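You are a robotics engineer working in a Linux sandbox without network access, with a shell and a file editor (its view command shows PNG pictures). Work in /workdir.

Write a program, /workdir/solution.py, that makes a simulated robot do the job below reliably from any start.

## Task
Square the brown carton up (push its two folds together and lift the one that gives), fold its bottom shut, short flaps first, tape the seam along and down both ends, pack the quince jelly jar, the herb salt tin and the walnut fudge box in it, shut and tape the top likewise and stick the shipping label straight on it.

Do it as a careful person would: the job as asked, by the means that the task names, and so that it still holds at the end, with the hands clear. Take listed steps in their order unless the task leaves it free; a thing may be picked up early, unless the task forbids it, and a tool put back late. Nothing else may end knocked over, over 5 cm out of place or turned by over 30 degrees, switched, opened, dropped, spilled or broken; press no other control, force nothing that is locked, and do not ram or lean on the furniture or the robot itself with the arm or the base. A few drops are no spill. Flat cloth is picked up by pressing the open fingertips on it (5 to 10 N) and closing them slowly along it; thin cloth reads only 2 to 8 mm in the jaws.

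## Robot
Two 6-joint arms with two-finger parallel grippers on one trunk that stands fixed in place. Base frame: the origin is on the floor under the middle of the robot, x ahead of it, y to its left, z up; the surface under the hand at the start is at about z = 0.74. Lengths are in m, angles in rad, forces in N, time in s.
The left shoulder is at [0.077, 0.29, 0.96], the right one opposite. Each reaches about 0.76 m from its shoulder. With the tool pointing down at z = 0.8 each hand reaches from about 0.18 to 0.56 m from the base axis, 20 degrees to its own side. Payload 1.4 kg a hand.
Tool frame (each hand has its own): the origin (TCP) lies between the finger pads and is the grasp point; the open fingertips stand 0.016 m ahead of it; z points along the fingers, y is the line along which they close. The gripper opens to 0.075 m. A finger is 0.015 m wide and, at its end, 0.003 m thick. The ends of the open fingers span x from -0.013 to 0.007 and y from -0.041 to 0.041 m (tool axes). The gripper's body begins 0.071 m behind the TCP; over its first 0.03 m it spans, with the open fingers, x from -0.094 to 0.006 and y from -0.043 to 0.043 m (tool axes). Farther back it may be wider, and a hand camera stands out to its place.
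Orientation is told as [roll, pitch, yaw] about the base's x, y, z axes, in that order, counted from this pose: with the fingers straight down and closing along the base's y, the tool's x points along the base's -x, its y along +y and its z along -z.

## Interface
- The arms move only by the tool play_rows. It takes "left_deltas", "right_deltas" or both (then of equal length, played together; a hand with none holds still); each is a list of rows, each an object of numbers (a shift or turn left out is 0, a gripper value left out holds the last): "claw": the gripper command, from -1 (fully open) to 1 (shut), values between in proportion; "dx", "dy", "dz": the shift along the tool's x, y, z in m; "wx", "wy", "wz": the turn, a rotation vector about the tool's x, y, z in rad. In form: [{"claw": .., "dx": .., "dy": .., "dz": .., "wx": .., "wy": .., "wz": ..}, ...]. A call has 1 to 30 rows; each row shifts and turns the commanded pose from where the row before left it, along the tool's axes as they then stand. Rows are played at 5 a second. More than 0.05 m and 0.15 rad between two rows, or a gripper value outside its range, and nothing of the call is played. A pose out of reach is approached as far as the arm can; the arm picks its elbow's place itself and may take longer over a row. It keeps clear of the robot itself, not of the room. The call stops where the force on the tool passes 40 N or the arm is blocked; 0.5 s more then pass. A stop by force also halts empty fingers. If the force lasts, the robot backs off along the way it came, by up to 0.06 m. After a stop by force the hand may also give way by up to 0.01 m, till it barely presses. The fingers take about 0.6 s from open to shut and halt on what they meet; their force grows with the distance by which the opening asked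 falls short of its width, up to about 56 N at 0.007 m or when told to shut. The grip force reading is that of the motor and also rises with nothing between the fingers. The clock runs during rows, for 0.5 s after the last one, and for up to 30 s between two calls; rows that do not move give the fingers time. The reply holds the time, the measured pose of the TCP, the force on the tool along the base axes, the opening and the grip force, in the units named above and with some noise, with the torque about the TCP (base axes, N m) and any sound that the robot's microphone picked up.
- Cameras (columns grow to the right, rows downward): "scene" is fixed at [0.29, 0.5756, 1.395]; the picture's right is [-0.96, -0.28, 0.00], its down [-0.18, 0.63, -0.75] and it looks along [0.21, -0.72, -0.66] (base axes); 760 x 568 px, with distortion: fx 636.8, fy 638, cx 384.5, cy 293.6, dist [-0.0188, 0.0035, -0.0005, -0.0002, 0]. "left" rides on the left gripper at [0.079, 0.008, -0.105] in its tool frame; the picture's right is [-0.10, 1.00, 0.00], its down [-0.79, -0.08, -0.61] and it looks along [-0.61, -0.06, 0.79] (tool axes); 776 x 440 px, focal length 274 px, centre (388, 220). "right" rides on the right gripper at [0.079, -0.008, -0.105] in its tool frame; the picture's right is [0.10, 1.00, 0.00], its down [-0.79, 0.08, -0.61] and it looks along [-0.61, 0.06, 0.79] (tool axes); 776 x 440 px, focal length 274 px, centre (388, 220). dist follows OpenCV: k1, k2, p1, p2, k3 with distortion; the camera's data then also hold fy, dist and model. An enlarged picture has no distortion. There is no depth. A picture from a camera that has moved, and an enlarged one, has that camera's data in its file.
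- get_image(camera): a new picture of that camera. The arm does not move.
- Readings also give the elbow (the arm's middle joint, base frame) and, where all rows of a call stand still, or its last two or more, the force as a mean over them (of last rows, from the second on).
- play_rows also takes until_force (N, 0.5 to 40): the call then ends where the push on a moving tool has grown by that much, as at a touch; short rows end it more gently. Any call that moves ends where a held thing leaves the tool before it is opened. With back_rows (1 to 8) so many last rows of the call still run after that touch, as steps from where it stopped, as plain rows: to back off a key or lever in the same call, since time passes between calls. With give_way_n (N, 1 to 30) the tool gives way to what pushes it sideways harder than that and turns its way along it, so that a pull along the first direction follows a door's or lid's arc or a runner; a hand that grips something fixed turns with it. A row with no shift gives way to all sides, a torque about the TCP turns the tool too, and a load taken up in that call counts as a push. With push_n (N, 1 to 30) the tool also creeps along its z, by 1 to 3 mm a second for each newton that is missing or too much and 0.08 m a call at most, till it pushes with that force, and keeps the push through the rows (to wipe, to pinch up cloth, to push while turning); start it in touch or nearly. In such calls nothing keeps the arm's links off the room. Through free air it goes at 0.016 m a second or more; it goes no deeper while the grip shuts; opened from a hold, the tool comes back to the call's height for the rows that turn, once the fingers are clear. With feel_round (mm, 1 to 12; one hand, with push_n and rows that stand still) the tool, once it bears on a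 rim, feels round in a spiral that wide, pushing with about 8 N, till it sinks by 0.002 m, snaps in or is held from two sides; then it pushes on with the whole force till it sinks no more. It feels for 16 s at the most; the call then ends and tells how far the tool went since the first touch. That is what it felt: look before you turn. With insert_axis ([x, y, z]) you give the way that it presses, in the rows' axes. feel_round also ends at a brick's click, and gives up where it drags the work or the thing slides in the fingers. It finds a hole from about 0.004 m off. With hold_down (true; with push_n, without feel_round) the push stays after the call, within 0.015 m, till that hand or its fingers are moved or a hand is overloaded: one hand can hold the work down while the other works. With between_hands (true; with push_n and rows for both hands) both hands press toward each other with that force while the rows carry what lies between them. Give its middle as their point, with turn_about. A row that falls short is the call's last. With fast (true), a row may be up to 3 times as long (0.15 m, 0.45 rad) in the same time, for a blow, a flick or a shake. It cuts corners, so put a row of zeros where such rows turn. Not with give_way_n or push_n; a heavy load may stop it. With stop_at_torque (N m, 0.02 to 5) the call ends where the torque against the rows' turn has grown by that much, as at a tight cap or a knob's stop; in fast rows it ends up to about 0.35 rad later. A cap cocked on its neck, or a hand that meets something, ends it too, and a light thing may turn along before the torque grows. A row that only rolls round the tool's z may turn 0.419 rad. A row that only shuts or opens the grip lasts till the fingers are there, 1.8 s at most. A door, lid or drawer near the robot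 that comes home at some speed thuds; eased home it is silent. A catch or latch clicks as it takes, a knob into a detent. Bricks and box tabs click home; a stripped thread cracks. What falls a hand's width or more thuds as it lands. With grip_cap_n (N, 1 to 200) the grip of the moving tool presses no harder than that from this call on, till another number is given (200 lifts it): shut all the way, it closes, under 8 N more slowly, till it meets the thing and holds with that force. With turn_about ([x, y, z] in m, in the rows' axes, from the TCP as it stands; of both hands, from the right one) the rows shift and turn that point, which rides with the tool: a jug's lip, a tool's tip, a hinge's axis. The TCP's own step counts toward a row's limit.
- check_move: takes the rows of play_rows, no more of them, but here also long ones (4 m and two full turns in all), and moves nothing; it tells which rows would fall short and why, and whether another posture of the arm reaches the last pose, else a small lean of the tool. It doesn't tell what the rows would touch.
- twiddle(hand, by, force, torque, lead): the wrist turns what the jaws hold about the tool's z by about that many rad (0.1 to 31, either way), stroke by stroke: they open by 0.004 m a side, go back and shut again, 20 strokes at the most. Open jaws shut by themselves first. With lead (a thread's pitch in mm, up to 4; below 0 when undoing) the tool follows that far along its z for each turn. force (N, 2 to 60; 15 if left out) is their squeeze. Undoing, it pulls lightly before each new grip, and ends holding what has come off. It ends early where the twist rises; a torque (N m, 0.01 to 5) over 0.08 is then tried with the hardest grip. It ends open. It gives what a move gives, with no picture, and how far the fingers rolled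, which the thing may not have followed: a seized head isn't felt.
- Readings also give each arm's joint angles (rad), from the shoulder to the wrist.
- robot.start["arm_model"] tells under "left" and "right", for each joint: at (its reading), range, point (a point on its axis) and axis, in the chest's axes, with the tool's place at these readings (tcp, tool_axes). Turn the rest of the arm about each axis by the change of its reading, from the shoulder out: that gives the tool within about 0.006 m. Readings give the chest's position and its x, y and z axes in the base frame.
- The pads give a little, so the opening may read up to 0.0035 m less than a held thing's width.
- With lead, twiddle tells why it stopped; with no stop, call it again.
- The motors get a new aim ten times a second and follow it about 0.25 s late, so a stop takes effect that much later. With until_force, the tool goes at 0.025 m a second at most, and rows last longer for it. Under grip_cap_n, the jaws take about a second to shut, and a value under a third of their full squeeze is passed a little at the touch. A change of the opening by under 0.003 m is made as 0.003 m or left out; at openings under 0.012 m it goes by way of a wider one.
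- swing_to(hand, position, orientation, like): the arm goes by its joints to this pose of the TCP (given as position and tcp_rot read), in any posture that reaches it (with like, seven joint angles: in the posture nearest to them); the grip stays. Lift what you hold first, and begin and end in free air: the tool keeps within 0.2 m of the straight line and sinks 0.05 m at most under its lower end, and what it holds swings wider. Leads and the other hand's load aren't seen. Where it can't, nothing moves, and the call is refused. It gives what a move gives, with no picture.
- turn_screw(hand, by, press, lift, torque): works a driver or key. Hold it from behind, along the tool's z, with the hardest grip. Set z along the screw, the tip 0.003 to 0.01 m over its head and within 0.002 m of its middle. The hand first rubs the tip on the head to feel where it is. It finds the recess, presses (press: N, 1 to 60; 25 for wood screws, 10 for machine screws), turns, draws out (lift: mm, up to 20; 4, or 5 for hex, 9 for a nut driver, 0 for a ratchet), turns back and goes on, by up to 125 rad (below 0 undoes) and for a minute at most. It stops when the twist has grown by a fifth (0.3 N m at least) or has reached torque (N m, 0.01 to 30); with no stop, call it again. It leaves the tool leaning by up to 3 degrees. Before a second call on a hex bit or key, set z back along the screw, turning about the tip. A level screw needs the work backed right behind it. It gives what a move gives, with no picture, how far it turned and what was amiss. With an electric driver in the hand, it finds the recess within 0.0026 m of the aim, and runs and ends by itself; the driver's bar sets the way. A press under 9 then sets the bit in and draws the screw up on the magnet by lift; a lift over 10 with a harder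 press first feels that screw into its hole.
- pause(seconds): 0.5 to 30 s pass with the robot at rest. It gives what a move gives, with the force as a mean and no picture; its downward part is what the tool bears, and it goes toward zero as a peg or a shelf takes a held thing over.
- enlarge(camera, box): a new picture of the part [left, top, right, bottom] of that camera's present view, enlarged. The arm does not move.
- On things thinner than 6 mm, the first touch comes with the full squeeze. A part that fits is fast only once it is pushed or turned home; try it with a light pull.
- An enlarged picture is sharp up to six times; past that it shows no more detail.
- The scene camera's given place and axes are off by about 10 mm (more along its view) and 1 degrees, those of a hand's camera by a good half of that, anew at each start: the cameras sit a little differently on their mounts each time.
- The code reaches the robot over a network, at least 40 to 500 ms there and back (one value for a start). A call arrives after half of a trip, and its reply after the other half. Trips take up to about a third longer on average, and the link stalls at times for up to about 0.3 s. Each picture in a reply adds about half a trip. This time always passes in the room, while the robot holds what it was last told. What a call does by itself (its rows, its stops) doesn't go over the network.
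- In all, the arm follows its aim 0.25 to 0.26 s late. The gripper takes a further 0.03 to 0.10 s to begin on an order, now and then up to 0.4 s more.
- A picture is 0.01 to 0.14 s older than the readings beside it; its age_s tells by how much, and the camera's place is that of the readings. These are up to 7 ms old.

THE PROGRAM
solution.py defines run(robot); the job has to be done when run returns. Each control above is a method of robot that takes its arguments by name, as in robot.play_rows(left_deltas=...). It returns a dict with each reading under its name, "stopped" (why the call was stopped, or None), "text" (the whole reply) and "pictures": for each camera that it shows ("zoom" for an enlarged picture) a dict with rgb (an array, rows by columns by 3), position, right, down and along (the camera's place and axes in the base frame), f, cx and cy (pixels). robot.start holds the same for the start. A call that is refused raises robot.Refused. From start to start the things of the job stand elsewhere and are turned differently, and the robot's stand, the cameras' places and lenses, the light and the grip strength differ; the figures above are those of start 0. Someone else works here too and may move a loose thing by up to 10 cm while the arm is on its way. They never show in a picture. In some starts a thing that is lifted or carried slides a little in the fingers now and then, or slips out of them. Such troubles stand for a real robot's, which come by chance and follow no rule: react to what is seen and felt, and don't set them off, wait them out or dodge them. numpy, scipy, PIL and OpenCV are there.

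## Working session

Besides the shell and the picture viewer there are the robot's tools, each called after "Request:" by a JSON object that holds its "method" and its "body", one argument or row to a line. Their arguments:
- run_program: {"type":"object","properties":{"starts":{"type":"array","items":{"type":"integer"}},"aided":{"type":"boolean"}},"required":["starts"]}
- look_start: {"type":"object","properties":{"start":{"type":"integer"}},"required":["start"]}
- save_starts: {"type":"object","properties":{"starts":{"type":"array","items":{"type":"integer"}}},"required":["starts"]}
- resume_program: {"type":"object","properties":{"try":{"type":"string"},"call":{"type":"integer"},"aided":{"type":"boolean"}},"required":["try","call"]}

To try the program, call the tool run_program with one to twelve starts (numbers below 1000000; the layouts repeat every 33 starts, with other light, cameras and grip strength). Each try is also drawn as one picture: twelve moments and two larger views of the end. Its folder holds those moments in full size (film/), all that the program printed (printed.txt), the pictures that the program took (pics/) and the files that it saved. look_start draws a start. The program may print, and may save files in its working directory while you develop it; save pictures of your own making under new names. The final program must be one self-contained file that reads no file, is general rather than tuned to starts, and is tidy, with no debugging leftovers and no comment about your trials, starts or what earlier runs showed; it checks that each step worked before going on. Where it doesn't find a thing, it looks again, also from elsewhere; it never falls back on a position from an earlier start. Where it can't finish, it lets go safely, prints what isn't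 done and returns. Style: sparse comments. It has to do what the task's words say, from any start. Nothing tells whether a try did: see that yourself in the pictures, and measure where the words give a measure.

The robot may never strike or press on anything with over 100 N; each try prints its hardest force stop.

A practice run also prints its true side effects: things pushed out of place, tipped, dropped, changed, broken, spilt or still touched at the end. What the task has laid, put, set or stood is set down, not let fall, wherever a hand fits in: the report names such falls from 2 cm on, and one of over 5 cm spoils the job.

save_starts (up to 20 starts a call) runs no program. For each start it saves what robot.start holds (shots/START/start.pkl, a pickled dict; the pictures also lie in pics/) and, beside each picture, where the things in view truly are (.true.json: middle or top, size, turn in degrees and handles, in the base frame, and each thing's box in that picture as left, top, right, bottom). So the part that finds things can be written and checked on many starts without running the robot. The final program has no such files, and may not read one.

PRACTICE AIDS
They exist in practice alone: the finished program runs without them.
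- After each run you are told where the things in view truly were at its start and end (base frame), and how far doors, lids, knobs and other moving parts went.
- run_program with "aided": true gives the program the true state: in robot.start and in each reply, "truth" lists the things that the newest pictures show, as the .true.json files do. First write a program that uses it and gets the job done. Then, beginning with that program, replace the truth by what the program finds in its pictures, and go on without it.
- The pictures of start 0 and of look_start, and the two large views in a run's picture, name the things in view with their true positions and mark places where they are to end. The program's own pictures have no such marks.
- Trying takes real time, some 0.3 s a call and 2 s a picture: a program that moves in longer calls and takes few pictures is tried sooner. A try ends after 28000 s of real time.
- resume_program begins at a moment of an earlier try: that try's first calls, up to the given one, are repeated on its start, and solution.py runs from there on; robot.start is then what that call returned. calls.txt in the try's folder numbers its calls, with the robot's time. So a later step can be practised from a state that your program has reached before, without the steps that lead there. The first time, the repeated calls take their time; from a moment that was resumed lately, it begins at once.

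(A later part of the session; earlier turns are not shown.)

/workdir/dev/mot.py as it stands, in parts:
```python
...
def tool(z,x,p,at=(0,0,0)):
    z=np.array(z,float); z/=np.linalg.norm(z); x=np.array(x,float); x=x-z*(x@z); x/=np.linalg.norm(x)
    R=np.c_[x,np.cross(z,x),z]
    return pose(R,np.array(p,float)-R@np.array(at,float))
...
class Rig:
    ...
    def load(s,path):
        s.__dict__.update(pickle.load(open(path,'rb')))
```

View /workdir/tmp/a.png

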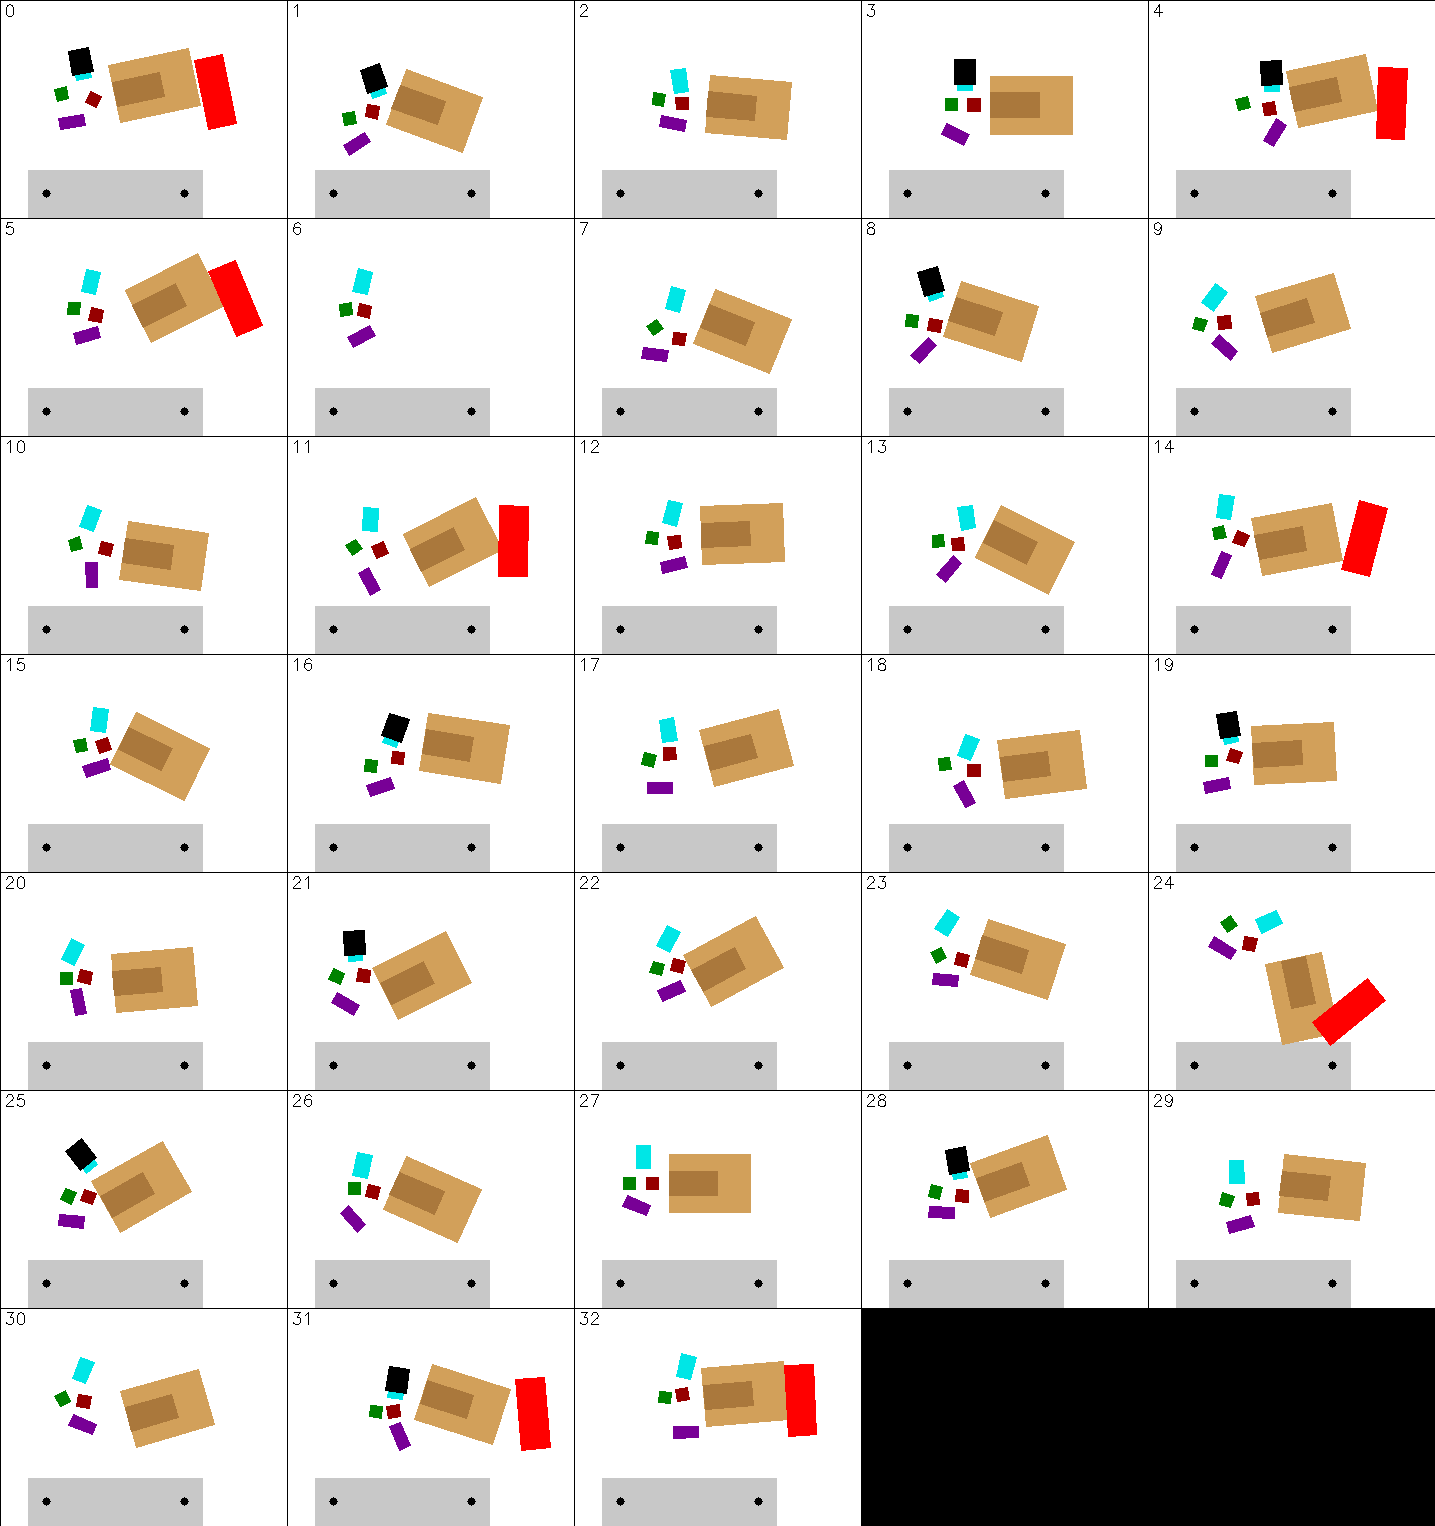

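```bash
mkdir -p /workdir/src; cd /workdir/src
cat > a_geom.py <<'E'
"""Squares up a carton, tapes its bottom, packs it, tapes its top and labels it."""
import cv2
import numpy as np
from scipy.ndimage import map_coordinates
from scipy.spatial.transform import Rotation

HANDS = ('left', 'right')
SIDE = {'left': -1.0, 'right': 1.0}
TABLE = 0.74
EX, EY, EZ = np.eye(3)
rad = np.radians


class Failed(Exception):
    """A step could not be done."""


def need(ok, what):
    if not ok:
        raise Failed(what)


# ---------------------------------------------------------------- geometry

def spin(axis, angle):
    c, s = np.cos(angle), np.sin(angle)
    R = np.zeros(np.shape(angle) + (3, 3))
    i, j = (axis + 1) % 3, (axis + 2) % 3
    R[..., axis, axis] = 1
    R[..., i, i] = R[..., j, j] = c
    R[..., i, j], R[..., j, i] = -s, s
    return R


def rx(angle):
    return spin(0, angle)


def ry(angle):
    return spin(1, angle)


def rz(angle):
    return spin(2, angle)


def rotv(v):
    return Rotation.from_rotvec(v).as_matrix()


def logr(R):
    return Rotation.from_matrix(R).as_rotvec()


def unit(v):
    v = np.asarray(v, float)
    return v / np.maximum(np.linalg.norm(v, axis=-1, keepdims=True), 1e-12)


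def wrap(angle, period=2 * np.pi):
    return (angle + period / 2) % period - period / 2


def pose(R, p=(0, 0, 0)):
    T = np.zeros(np.broadcast_shapes(np.shape(R)[:-2], np.shape(p)[:-1]) + (4, 4))
    T[..., :3, :3], T[..., :3, 3], T[..., 3, 3] = R, p, 1
    return T


def shift(p):
    return pose(np.eye(3), p)


def planar(x, y, yaw, z=TABLE):
    return pose(rz(yaw), [x, y, z])


def inv(T):
    R = np.swapaxes(T[..., :3, :3], -1, -2)
    return pose(R, -(R @ T[..., :3, 3:])[..., 0])


def apply(T, P):
    P = np.asarray(P, float)
    if P.ndim == 1:
        return T[..., :3, :3] @ P + T[..., :3, 3]
    return P @ np.swapaxes(T[..., :3, :3], -1, -2) + T[..., None, :3, 3]


def axes(z, x):
    """Rotation with the given z axis and its x axis as near to x as can be."""
    z = unit(z)
    x = unit(x - z * np.dot(x, z))
    return np.c_[x, np.cross(z, x), z]


def between(A, B, t):
    return pose(A[:3, :3] @ rotv(logr(A[:3, :3].T @ B[:3, :3]) * t), A[:3, 3] + (B[:3, 3] - A[:3, 3]) * t)


def gap(A, B):
    return np.linalg.norm(A[:3, 3] - B[:3, 3]), np.linalg.norm(logr(A[:3, :3].T @ B[:3, :3]))


def nudge(T, v):
    return T @ pose(rotv(v[3:]), v[:3])


def heading(v):
    return np.arctan2(v[1], v[0])


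def box(T, lo, hi):
    lo, hi = np.array(lo, float), np.array(hi, float)
    return inv(T @ shift((lo + hi) / 2)), np.abs(hi - lo) / 2, 0.0


def cylinder(T, radius, z0, z1):
    return inv(T @ shift(EZ * (z0 + z1) / 2)), EZ * abs(z1 - z0) / 2, radius


def rod(a, b, radius):
    d = np.subtract(b, a)
    return cylinder(pose(axes(d, [.3, .5, .7]), a), radius, -radius / 2, np.linalg.norm(d) + radius / 2)


def distance(solid, P):
    frame, half, radius = solid
    d = np.maximum(np.abs(P @ frame[:3, :3].T + frame[:3, 3]) - half, 0)
    flat = np.maximum(np.sqrt(d[..., 0] ** 2 + d[..., 1] ** 2) - radius, 0)
    return np.sqrt(flat ** 2 + d[..., 2] ** 2)


def shell(lo, hi, step):
    grid = [np.linspace(a, b, max(2, round((b - a) / step) + 1)) for a, b in zip(lo, hi)]
    P = np.stack(np.meshgrid(*grid, indexing='ij'), -1).reshape(-1, 3)
    return P[(np.isclose(P, lo) | np.isclose(P, hi)).any(1)]


def rings(centre, radius, heights, count=12):
    a = np.linspace(0, 2 * np.pi, count, endpoint=False)
    return np.vstack([np.c_[centre[0] + radius * np.cos(a), centre[1] + radius * np.sin(a), np.full(count, z)]
                      for z in heights])
E
cat > b_arm.py <<'E'
# ---------------------------------------------------------------- the arms

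LOW = np.array([-2.583, -1.536, 0.035, -1.536, 0.035, -2.059])
HIGH = np.array([3.019, 2.059, 3.054, 1.536, 3.107, 2.059])
UPPER, FORE, BEND, WRIST = 0.264, 0.2523, 0.2402, 0.0737
FLANGE = np.array([0.0442, 0.0, 0.1665])
DOWN = np.diag([-1.0, 1.0, -1.0])
TIP = np.array([0.003, 0.0, 0.016])
OPEN = 0.075


def base_of(hand):
    return np.array([0.06, -0.3 * SIDE[hand], 0.96])


def chain(hand, q):
    """Tool pose, and the shoulder, elbow and two wrist points."""
    s = SIDE[hand]
    q = np.moveaxis(q, -1, 0)
    H = rz(s * q[0])
    shoulder = base_of(hand) + H[..., 0] * 0.02
    elbow = shoulder + (H @ ry(q[1]))[..., 2] * UPPER
    wrist = elbow + (H @ ry(q[1] + q[2] - BEND))[..., 2] * FORE
    F = H @ ry(q[1] + q[2] + q[3])
    end = wrist + F[..., 2] * WRIST
    R = F @ rx(s * (q[4] - np.pi / 2)) @ rz(s * q[5])
    return pose(R, end + R @ FLANGE), (shoulder, elbow, wrist, end)


def fk(hand, q):
    return chain(hand, q)[0]


def ik(hand, T):
    """Joint angles, and how far they stay from their limits."""
    s, R = SIDE[hand], T[..., :3, :3]
    d = T[..., :3, 3] - R @ FLANGE - base_of(hand)
    swing = np.arctan2(d[..., 1], d[..., 0])
    Q = rz(-swing) @ R
    yaw = np.arcsin(np.clip(-Q[..., 1, 2], -1, 1))
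    pitch = wrap(np.arctan2(Q[..., 0, 2], Q[..., 2, 2]) - 2.3) + 2.3
    M = rx(-yaw) @ ry(-pitch) @ Q
    r = np.hypot(d[..., 0], d[..., 1]) - 0.02 - WRIST * np.sin(pitch)
    z = d[..., 2] - WRIST * np.cos(pitch)
    span = np.hypot(r, z)
    bend = np.arccos(np.clip((span ** 2 - UPPER ** 2 - FORE ** 2) / (2 * UPPER * FORE), -1, 1))
    lean = np.arctan2(r, z) - np.arctan2(FORE * np.sin(bend), UPPER + FORE * np.cos(bend))
    q = np.stack([s * swing, lean, bend + BEND, pitch - lean - bend - BEND, s * yaw + np.pi / 2,
                  s * np.arctan2(M[..., 1, 0], M[..., 0, 0])], -1)
    return q, np.minimum(np.minimum(q - LOW, HIGH - q).min(-1), (UPPER + FORE - span) * 10)


def levers(hand, q, point):
    """How a point of the tool moves with each joint."""
    P = apply(fk(hand, q + np.r_[np.zeros((1, 6)), np.eye(6)] * 1e-6), point)
    return (P[1:] - P[0]) / 1e-6


# Sections of a finger: z, least x and thickness.
SECTIONS = np.array([[.016, -.002, .003], [0, -.018, .005], [-.02, -.038, .012], [-.037, -.057, .02],
                     [-.052, -.093, .025], [-.066, -.093, .025]])


def finger_points():
    points = []
    for z in (.016, .008, 0, -.008, -.016, -.025, -.034, -.043, -.052, -.064):
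        x, thick = (np.interp(-z, -SECTIONS[:, 0], SECTIONS[:, k]) for k in (1, 2))
        points += [[u, y, z] for u in np.linspace(x, .007, 2 + int((.007 - x) / .016)) for y in (0, thick)]
    return np.array(points)


FINGER = finger_points()
PALM = np.vstack([shell([-.095, -.042, -.086], [.007, .042, -.062], .018),
                  rings([-.044, 0], .029, np.arange(-.1, -.2, -.02), 10),
                  shell([.077, -.019, -.132], [.099, .019, -.11], .02),
                  [[x, 0, -.122] for x in np.arange(-.01, .08, .015)]])
FIXTURES = {'table': box(np.eye(4), [.2, -1, .6], [1.2, 1, TABLE]),
            'slab': box(np.eye(4), [-.3, -.39, .8], [.163, .39, .896]),
            **{hand + ' base': cylinder(shift(base_of(hand)), .065, -.07, .05) for hand in HANDS}}


def hand_points(width):
    finger = FINGER + EY * width / 2
    return np.vstack([finger, finger * [1, -1, 1], PALM])


def arm_solids(hand, T, width):
    shoulder, elbow, wrist, end = chain(hand, ik(hand, T)[0])[1]
    solids = [rod(shoulder, elbow, .045), rod(elbow, wrist, .04), rod(wrist, end, .04),
              box(T, [-.095, -.042, -.086], [.007, .042, -.052]), cylinder(T @ shift([-.044, 0, 0]), .03, -.2, -.08),
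              box(T, [-.015, -.019, -.132], [.099, .019, -.11])]
    for (z0, _, _), (z1, x, thick) in zip(SECTIONS[:3], SECTIONS[1:4] + [[0, 0, 0], [0, 0, 0], [-.015, 0, 0]]):
        solids += [box(T, [x, s * width / 2, z0], [.007, s * (width / 2 + thick), z1]) for s in (-1, 1)]
    return {f'{hand} arm {k}': solid for k, solid in enumerate(solids)}


def clearance(hand, q, points, solids, grace=0.0, most=0.03):
    """Least distance of the arm and of the tool's points from the solids, for each row of q."""
    T, (shoulder, elbow, wrist, end) = chain(hand, q)
    links = [elbow + (wrist - elbow) * t for t in np.linspace(0, 1, 7)] + [(wrist + end) / 2, end]
    links = np.stack(links + [elbow + (shoulder - elbow) * t for t in (.15, .3, .45)], 1)
    P = apply(T, points)
    middle = points.mean(0)
    radius = np.linalg.norm(points - middle, axis=1).max()
    middle = apply(T, middle)
    least = np.full(len(q), most)
    for name, solid in solids.items():
        if name != hand + ' base':
            least = np.minimum(least, distance(solid, links).min(1) - .042)
        near = np.flatnonzero(distance(solid, middle) < radius + least)
        if len(near):
            least[near] = np.minimum(least[near], (distance(solid, P[near]) + grace).min(1))
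    return least


def orientations(count=6000):
    """Rotations spread evenly (a super-Fibonacci spiral)."""
    k = np.arange(count) + 0.5
    r, s = np.sqrt(k / count), np.sqrt(1 - k / count)
    a, b = 2 * np.pi * k / np.sqrt(2), 2 * np.pi * k / 1.533751168755204
    return Rotation.from_quat(np.c_[r * np.sin(a), r * np.cos(a), s * np.sin(b), s * np.cos(b)]).as_matrix()


ORIENTATIONS = orientations()
WOBBLES = rotv(np.random.default_rng(0).normal(size=(60, 3)))


def best_of(hand, options, stages, points, grace=0.0, cost=0.0, room=0.02):
    """Rates ways to hold the tool. stages: (frame, solids); the tool stands at frame @ option in each."""
    q, margin = ik(hand, np.array([frame for frame, _ in stages])[:, None] @ options)
    reach = np.minimum(margin.min(0) / 0.3, 1)
    reach[np.abs(np.diff(q, axis=0)).max((0, 2), initial=0) > 2.5] = -1
    cost = np.broadcast_to(cost, reach.shape)
    order = np.argsort(cost - reach)
    best = (-9.0, None, -9.0)
    for part in np.array_split(order, 1 + len(order) // 24):
        merit = reach[part].copy()
        for k, (_, solids) in enumerate(stages):
            alive = np.flatnonzero((merit - cost[part] > best[0]) & (merit > 0))
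            if len(alive):
                free = clearance(hand, q[k, part[alive]], points, solids, grace, room)
                merit[alive] = np.minimum(merit[alive], free / room)
        k = np.argmax(merit - cost[part])
        if merit[k] - cost[part[k]] > best[0]:
            best = (merit[k] - cost[part[k]], part[k], merit[k])
    return best[1], best[2]


def choose(hand, stages, cost, point=TIP, width=0.0, options=ORIENTATIONS):
    """Best way to touch the origins of the stages' frames with a point of the tool, and its merit (1 at best)."""
    points = hand_points(width)
    grace = np.maximum(0, 0.02 - 0.4 * np.linalg.norm(points - point, axis=1))
    for spread in (0.1, 0.04, None):
        costs = cost(options)
        options, costs = options[costs < 1], costs[costs < 1]
        holds = pose(options, -options @ point)
        k, merit = best_of(hand, holds, stages, points, grace, costs)
        if spread:
            options = options[k] @ rotv(np.r_[np.zeros((1, 3)), logr(WOBBLES) * spread])
    return holds[k], merit


def route(hand, start, goal, points, solids, room=0.022):
    """Joint angles that lead from start to goal clear of the solids, or None."""
    ends = np.array([start, goal])
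    tight = np.minimum(room, clearance(hand, ends, points, solids) - 0.002)

    def free(a, b):
        q = a + (b - a) * np.linspace(0, 1, 2 + int(np.abs((b - a) * [2, 2, 2, 1, 1, .5]).max() / .05))[1:, None]
        away = np.abs(q[:, None] - ends).max(-1)
        wanted = np.minimum(room, (tight + 0.04 * np.maximum(away - 0.1, 0)).min(1))
        return (clearance(hand, q, points, solids) >= wanted).all() and fk(hand, q)[:, 0, 3].min() > 0.17

    if free(start, goal):
        return [start, goal]
    random = np.random.default_rng(1)
    trees = [[start], [goal]]
    parents = [[None], [None]]

    def grow(side, target, steps):
        k = int(np.argmin(np.linalg.norm(np.array(trees[side]) - target, axis=1)))
        for _ in range(steps):
            d = target - trees[side][k]
            step = trees[side][k] + d * min(1, 0.3 / max(np.linalg.norm(d), 1e-9))
            if not free(trees[side][k], step):
                break
            trees[side].append(step)
            parents[side].append(k)
            k = len(trees[side]) - 1
            if np.allclose(step, target):
                return k, True
        return k, False

    for turn in range(1500):
        side = turn % 2
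        middle = start + (goal - start) * random.random() + [0, -.2, -.1, 0, 0, 0]
        target = np.clip(middle + random.normal(size=6) * min(.7, .25 + turn / 300), LOW + .12, HIGH - .12)
        target[2] = max(target[2], BEND + 0.35)
        k = grow(side, target, 2)[0]
        j, met = grow(1 - side, trees[side][k], 20)
        if met:
            halves = []
            for tree, parent, i in zip(trees, parents, (j, k) if side else (k, j)):
                halves.append([])
                while i is not None:
                    halves[-1].append(tree[i])
                    i = parent[i]
            path = halves[0][::-1] + halves[1][1:]
            for _ in range(2):
                short, i = [start], 0
                while i < len(path) - 1:
                    i = next((j for j in range(len(path) - 1, i + 1, -1) if free(path[i], path[j])), i + 1)
                    short.append(path[i])
                path = [a + (b - a) * t for a, b in zip(short, short[1:]) for t in (0, .3, .7)] + [goal]
            return short
    return None
E
cat > c_rig.py <<'E'
# ---------------------------------------------------------------- moving

STIFFNESS = np.array([80, 80, 80, 10, 10, 10.0])
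FRICTION = np.array([.005, .019, .016, .012, .011, .009])


def timed(poses, step, turn):
    """Poses along a path, one a row, with a gentle start and end."""
    ends = np.r_[0, np.cumsum([max(d / step, a / turn, 1e-6) for d, a in map(gap, poses, poses[1:])])]
    for n in range(1, 999):
        k = np.arange(n)
        speed = np.minimum(1, np.minimum((k + 1) / 2, (n - k) ** 1.5 / 8))
        if speed.sum() >= ends[-1] or (n >= 3 and ends[-1] < 0.3):
            break
    places = np.interp(np.cumsum(speed) / speed.sum() * ends[-1], ends, np.arange(len(ends)))
    pieces = np.minimum(places.astype(int), len(poses) - 2)
    return [between(poses[i], poses[i + 1], t - i) for i, t in zip(pieces, places)]


class Arm:
    """One arm: turns wanted true poses and pushes into rows, allowing for offsets, friction and give."""

    def __init__(self, hand, reading):
        self.hand = hand
        self.offsets = np.zeros(6)
        self.mount = np.eye(4)
        self.point = TIP
        self.load = np.zeros((0, 3))
        self.note(reading)
        self.jaws = self.width
        self.sync()

    def note(self, reading):
        roll, pitch, yaw = reading[self.hand + '_tcp_rot']
        self.read = pose(rz(yaw) @ ry(pitch) @ rx(roll) @ DOWN, reading[self.hand + '_position'])
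        self.width = reading[self.hand + '_width']
        self.felt = np.array(reading[self.hand + '_force'], float)

    def sync(self):
        self.command, self.aim = self.read, self.now()
        self.lag, self.trim, self.push = np.zeros(6), np.zeros(6), np.zeros(3)

    def joints(self):
        return ik(self.hand, self.read)[0] + self.offsets

    def now(self):
        return fk(self.hand, self.joints())

    def points(self):
        return np.vstack([hand_points(self.jaws), self.load])

    def row(self, T):
        q = ik(self.hand, T)[0]
        step = q - ik(self.hand, self.aim)[0]
        self.aim = T
        self.lag = np.clip(self.lag + step / 0.002, -1, 1)
        self.trim = self.trim * np.exp(-np.abs(step) / 0.05)
        give = levers(self.hand, q, self.point) @ self.push / STIFFNESS
        D = inv(self.command) @ fk(self.hand, q - self.offsets + self.lag * FRICTION + self.trim + give)
        v = np.r_[D[:3, 3], logr(D[:3, :3])]
        v /= max(1, np.linalg.norm(v[:3]) / 0.0499, np.linalg.norm(v[3:]) / 0.1499)
        self.command = nudge(self.command, v)
        return dict(zip(('dx', 'dy', 'dz', 'wx', 'wy', 'wz'), map(float, v)))


class Rig:
    """Both arms, and the solids that they have to keep clear of."""

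    def __init__(self, robot):
        self.robot = robot
        self.arms = {hand: Arm(hand, robot.start) for hand in HANDS}
        self.things = {}

    def __getitem__(self, hand):
        return self.arms[hand]

    def call(self, name, **arguments):
        reply = getattr(self.robot, name)(**arguments)
        if 'left_position' in reply:
            for arm in self.arms.values():
                arm.note(reply)
        return reply

    def solids(self, hand=None, without=(), **more):
        """All known solids; with a hand, those of the other arm too."""
        solids = dict(FIXTURES)
        for thing, parts in {**self.things, **more}.items():
            if thing not in without:
                solids.update({f'{thing} {name}': part for name, part in parts.items()})
        if hand:
            other = self[other_of(hand)]
            solids.update(arm_solids(other.hand, other.aim, other.jaws))
            if len(other.load):
                solids['load'] = box(other.aim, other.load.min(0), other.load.max(0))
        return solids

    def play(self, paths, jaws=None, pushes=None, **options):
        """Follows a pose a row with each hand, while its push goes over to the one given."""
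        count = max(map(len, paths.values()))
        before = {hand: self[hand].push for hand in paths}
        for hand, path in paths.items():
            need(ik(hand, np.array(path))[1].min() > -0.02, f'the {hand} hand cannot reach')
            self[hand].jaws = (jaws or {}).get(hand, self[hand].jaws)
        for first in range(0, count, 30):
            rows = {hand + '_deltas': [] for hand in paths}
            for i in range(first, min(count, first + 30)):
                for hand, path in paths.items():
                    arm = self[hand]
                    if hand in (pushes or {}):
                        arm.push = before[hand] + (pushes[hand] - before[hand]) * (i + 1) / count
                    row = arm.row(path[min(i, len(path) - 1)])
                    if hand in (jaws or {}):
                        row['claw'] = float(np.clip(1 - 2 * jaws[hand] / OPEN, -1, 1))
                    rows[hand + '_deltas'].append(row)
            reply = self.call('play_rows', **rows, **options)
            cut = reply['stopped'] or next((key for key in reply if 'out of reach' in key), None)
            if cut:
                for hand in paths:
                    self[hand].sync()
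                return cut
        return None

    def move(self, step=0.035, turn=0.11, jaws=None, pushes=None, **goals):
        """Straight moves through the given pose or poses of each hand."""
        paths = {hand: timed([self[hand].aim, *np.reshape(goal, (-1, 4, 4))], step, turn)
                 for hand, goal in goals.items()}
        return self.play(paths, jaws, pushes)

    def press(self, rows=4, **pushes):
        return self.play({hand: [self[hand].aim] * rows for hand in pushes}, pushes=pushes)

    def grip(self, hand, width, **options):
        return self.play({hand: [self[hand].aim]}, {hand: width}, **options)

    def path_to(self, hand, goal, jaws, solids):
        arm = self[hand]
        q, margin = ik(hand, goal)
        need(margin > 0, f'the {hand} hand cannot reach')
        points = np.vstack([arm.points(), hand_points(jaws)[:2 * len(FINGER)]])
        corners = route(hand, ik(hand, arm.aim)[0], q, points, solids)
        need(corners, f'no free way for the {hand} hand')
        steps = [a + (b - a) * t for a, b in zip(corners, corners[1:]) for t in np.arange(12) / 12]
        return timed(list(fk(hand, np.array(steps + [q]))), 0.042, 0.13)

    def travel(self, jaws=None, without=(), **goals):
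        """Takes the hands to their goals round all that is known, together where that is safe."""
        jaws = jaws or {}
        if len(goals) == 2:
            paths = {hand: self.path_to(hand, goal, jaws.get(hand, self[hand].jaws), self.solids(None, without))
                     for hand, goal in goals.items()}
            if self.apart(paths):
                return self.play(paths, jaws, {hand: np.zeros(3) for hand in goals})
        for hand, goal in goals.items():
            path = self.path_to(hand, goal, jaws.get(hand, self[hand].jaws), self.solids(hand, without))
            cut = self.play({hand: path}, {hand: jaws[hand]} if hand in jaws else None, {hand: np.zeros(3)})
            if cut:
                return cut
        return None

    def apart(self, paths):
        for i in range(max(map(len, paths.values()))):
            left, right = (paths[hand][min(i, len(paths[hand]) - 1)] for hand in HANDS)
            solids = arm_solids('left', left, OPEN)
            if clearance('right', ik('right', right)[0][None], self['right'].points(), solids)[0] < 0.025:
                return False
        return True

    def settle(self, *hands, tries=2, within=0.002):
        """Takes out what friction has left of the way to the aim."""
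        for _ in range(tries):
            off = [h for h in hands if (np.array(gap(self[h].now(), self[h].aim)) > [within, 0.015]).any()]
            for arm in map(self.arms.get, off):
                miss = ik(arm.hand, arm.aim)[0] - arm.joints()
                large = np.abs(miss) > 0.002
                arm.trim = np.where(large, np.where(np.sign(miss) * arm.lag > 0.9, arm.trim + miss, 0), arm.trim)
                arm.lag = np.where(large, np.sign(miss), arm.lag)
            if off:
                self.play({hand: [self[hand].aim] * 2 for hand in off})


def other_of(hand):
    return 'left' if hand == 'right' else 'right'
E
cd /workdir; cat runs/029_start3/solution.py; cat runs/029_start3/printed.txt | cut -c1-220; cat tmp/t5.py
```

```text
import sys; sys.path.insert(0,'/workdir/dev')
from exp import *
def run(robot): start(robot,go)
def go(g):
    C=flatC(g); ex=C[:3,0]; ey=C[:3,1]
    def P(y,z): return C@tool([.3,.62,-1],[-1,0,0],[.022,y,z],(.003,0,.016))
    def R(t,out=0,up=0,y=-.072):
        a=np.radians(np.interp(t,[2,5,18,50,100],[22,23,40,40,22])); x,z=arc(t,np.interp(t,[15,50],[.145,.132])-.0035*(y<-.05),d=.0035)
        return C@tool([-np.sin(a),0,-np.cos(a)],[0,-1,0],[x+out,y,z+up],(.003,-.0375,.011))
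    g.at['right']=np.array([.003,-.0375,.011])
    g.home('left',pose(DOWN,[.33,.1,.95])); g.home('right',pose(DOWN,[.33,-.25,.95]))
    g.jmove(left=P(-.14,.08),right=R(2,.01,.1),claws={'left':1,'right':-1})
    g.move(left=P(-.138,.012),right=R(2,.01,.015))
    g.move(left=P(-.136,.007),right=R(2,.006),v=.005); rel(g,'before')
    g.move(left=P(-.117,.007),v=.005); rel(g,'in')
    g.move(left=P(-.117,.004),v=.005,forces={'left':-8*ez+2*ey}); rel(g,'pin'); g.pic('left'); C=cartonT(g)
    g.move(right=R(2),v=.005,forces={'right':-2*ex-.4*ey}); rel(g,'touch')
    for a,b in ((2,12),(12,25),(25,40),(40,55)):
        g.move(right=[R(t) for t in np.linspace(a,b,12)[1:]],v=.02,w=.1); rel(g,f'arc {b}')
        if theta(g)<4: return
    g.mark('p55')
    for top,low in ((55,20),(80,35),(115,60)):
        if top>55: g.move(right=[R(t) for t in np.linspace(b,top,12)[1:]],v=.02,w=.1,forces={'right':-3*ex-.6*ey}); rel(g,f'arc {top}')
        g.move(right=[R(t,.004) for t in np.linspace(top,low,6)[1:]],v=.02,forces={'right':0*ez}); rel(g,f'lowered {low}'); b=low
    g.mark('end')
    g.call('pause',seconds=3); rel(g,'later')
[6] before l:[  21 -137    7] e=[-1 -1  0] r:[215 -74  14] e=[ 0 -1  0] c [ 0.445 -0.167  0.74 ] [  0   0 -90] wall 2.0 
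[8] in l:[  22 -123    7] e=[ 0 -2  0] r:[216 -75  14] e=[ 0 -1  0] c [ 0.449 -0.168  0.74 ] [  0   0 -91] wall 2.0 
[10] pin l:[  21 -124    4] e=[-1 -3  0] r:[216 -75  14] e=[ 0 -1  0] c [ 0.449 -0.168  0.74 ] [  0   0 -90] wall 2.0 
[13] touch l:[  21 -124    4] e=[-1 -3  0] r:[209 -74  14] e=[-1 -2  0] c [ 0.449 -0.168  0.74 ] [  0   0 -91] wall 2.0 
[15] arc 12 l:[  21 -124    4] e=[-1 -1  0] r:[211 -74  42] e=[ 1  1 -2] c [ 0.45  -0.167  0.74 ] [  0   0 -90] wall 10.7 
[17] arc 25 l:[  21 -124    2] e=[-1 -1  0] r:[207 -74  68] e=[ 6  3 -9] c [ 0.451 -0.166  0.741] [  0   0 -90] wall 19.1 
[19] arc 40 l:[  21 -124    3] e=[-1  0  0] r:[191 -74  98] e=[12  3 -8] c [ 0.451 -0.165  0.74 ] [  0   0 -89] wall 33.1 
[21] arc 55 l:[  21 -124    4] e=[-1  0  0] r:[156 -77 122] e=[ 4 -1 -4] c [ 0.451 -0.165  0.741] [  0   0 -89] wall 51.0 
MARK p55 call 21
[23] lowered 20 l:[  22 -124    3] e=[-1  0  0] r:[210 -78  68] e=[-1  0  0] c [ 0.451 -0.165  0.741] [  0   0 -89] wall 19.4 
[25] arc 80 l:[  22 -124    3] e=[-1  0  0] r:[ 94 -80 144] e=[-4 -4  1] c [ 0.452 -0.164  0.74 ] [  0   0 -89] wall 80.6 rb=3
[27] lowered 35 l:[  22 -124    3] e=[-1  0  0] r:[192 -78  98] e=[1 1 1] c [ 0.452 -0.164  0.74 ] [  0   0 -89] wall 34.1 
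[29] arc 115 l:[  21 -124    4] e=[-1  0  0] r:[ 15 -80 134] e=[-4 -5  2] c [ 0.452 -0.164  0.74 ] [  0   0 -89] wall 116.0 rb=2
[31] lowered 60 l:[  21 -124    3] e=[-1  0  0] r:[145 -79 131] e=[ 0 -1 -1] c [ 0.452 -0.164  0.74 ] [  0   0 -89] wall 58.0 
MARK end call 31
[33] later l:[  21 -124    4] e=[-1  0  0] r:[145 -79 131] e=[ 0 -1  0] c [ 0.452 -0.164  0.74 ] [  0   0 -89] wall 58.0 
import sys,time; sys.path.insert(0,'/workdir/dev')
import vis
from vis import *
pics,truth,st=pickle.load(open('../runs/005_start3/pics.pkl','rb'))
def prep(sel):
    P=[]
    for h,n,p,l in sel:
        p=dict(p); T=pose(rpy(l['r'][h+'_tcp_rot']),l['r'][h+'_position'])
        p.update(cam=h,q=ik(h,T)[0],T=camT(p),hands={h:T}); p['mount']=inv(T)@p['T']; p['mask']=own_mask(p,h,.075,25); P.append(p)
    return P

ref=None
for sel,dc,fix in ((pics,0,1e12),(pics,0,0),(pics[0::4],0,0),(pics[1::4],0,0),(pics[0::3],0,0),(pics[1::3],0,0),(pics[2::3],0,0)):
    t=time.time(); P=prep(sel)
    M=matches(P); x=np.r_[np.zeros(24),.445,-.167,-np.pi/2]
    x,q=calibrate(P,M,x,[(15,0),(4,0),(1,0)],False)
    x,q=calibrate(P,M,x,[(3,14),(1.5,5),(.7,3),(.5,2)],True,fix); print(len(P),len(M),np.round(q,3),round(time.time()-t),x[24:26],np.degrees(x[26]).round(2))
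    if ref is None: ref=x; pickle.dump(x,open('/workdir/dev/cal3.pkl','wb'))
    for k,h,p in ((0,'left',[.43,-.06,.76]),(12,'right',[.445,-.42,.76])):
        q=ik(h,pose(rz(-.5*(h=='left'))@ry(-.3)@DOWN,p))[0]
        D=inv(planar(x[24:]))@fk(h,q+x[k:k+6]); D0=inv(planar(ref[24:]))@fk(h,q+ref[k:k+6])
        print('   ',np.degrees(x[k:k+6]).round(2),(x[k+6:k+9]*1000).round(1),np.degrees(x[k+9:k+12]).round(2),'tcp err',((D-D0)[:3,3]*1000).round(1))
```

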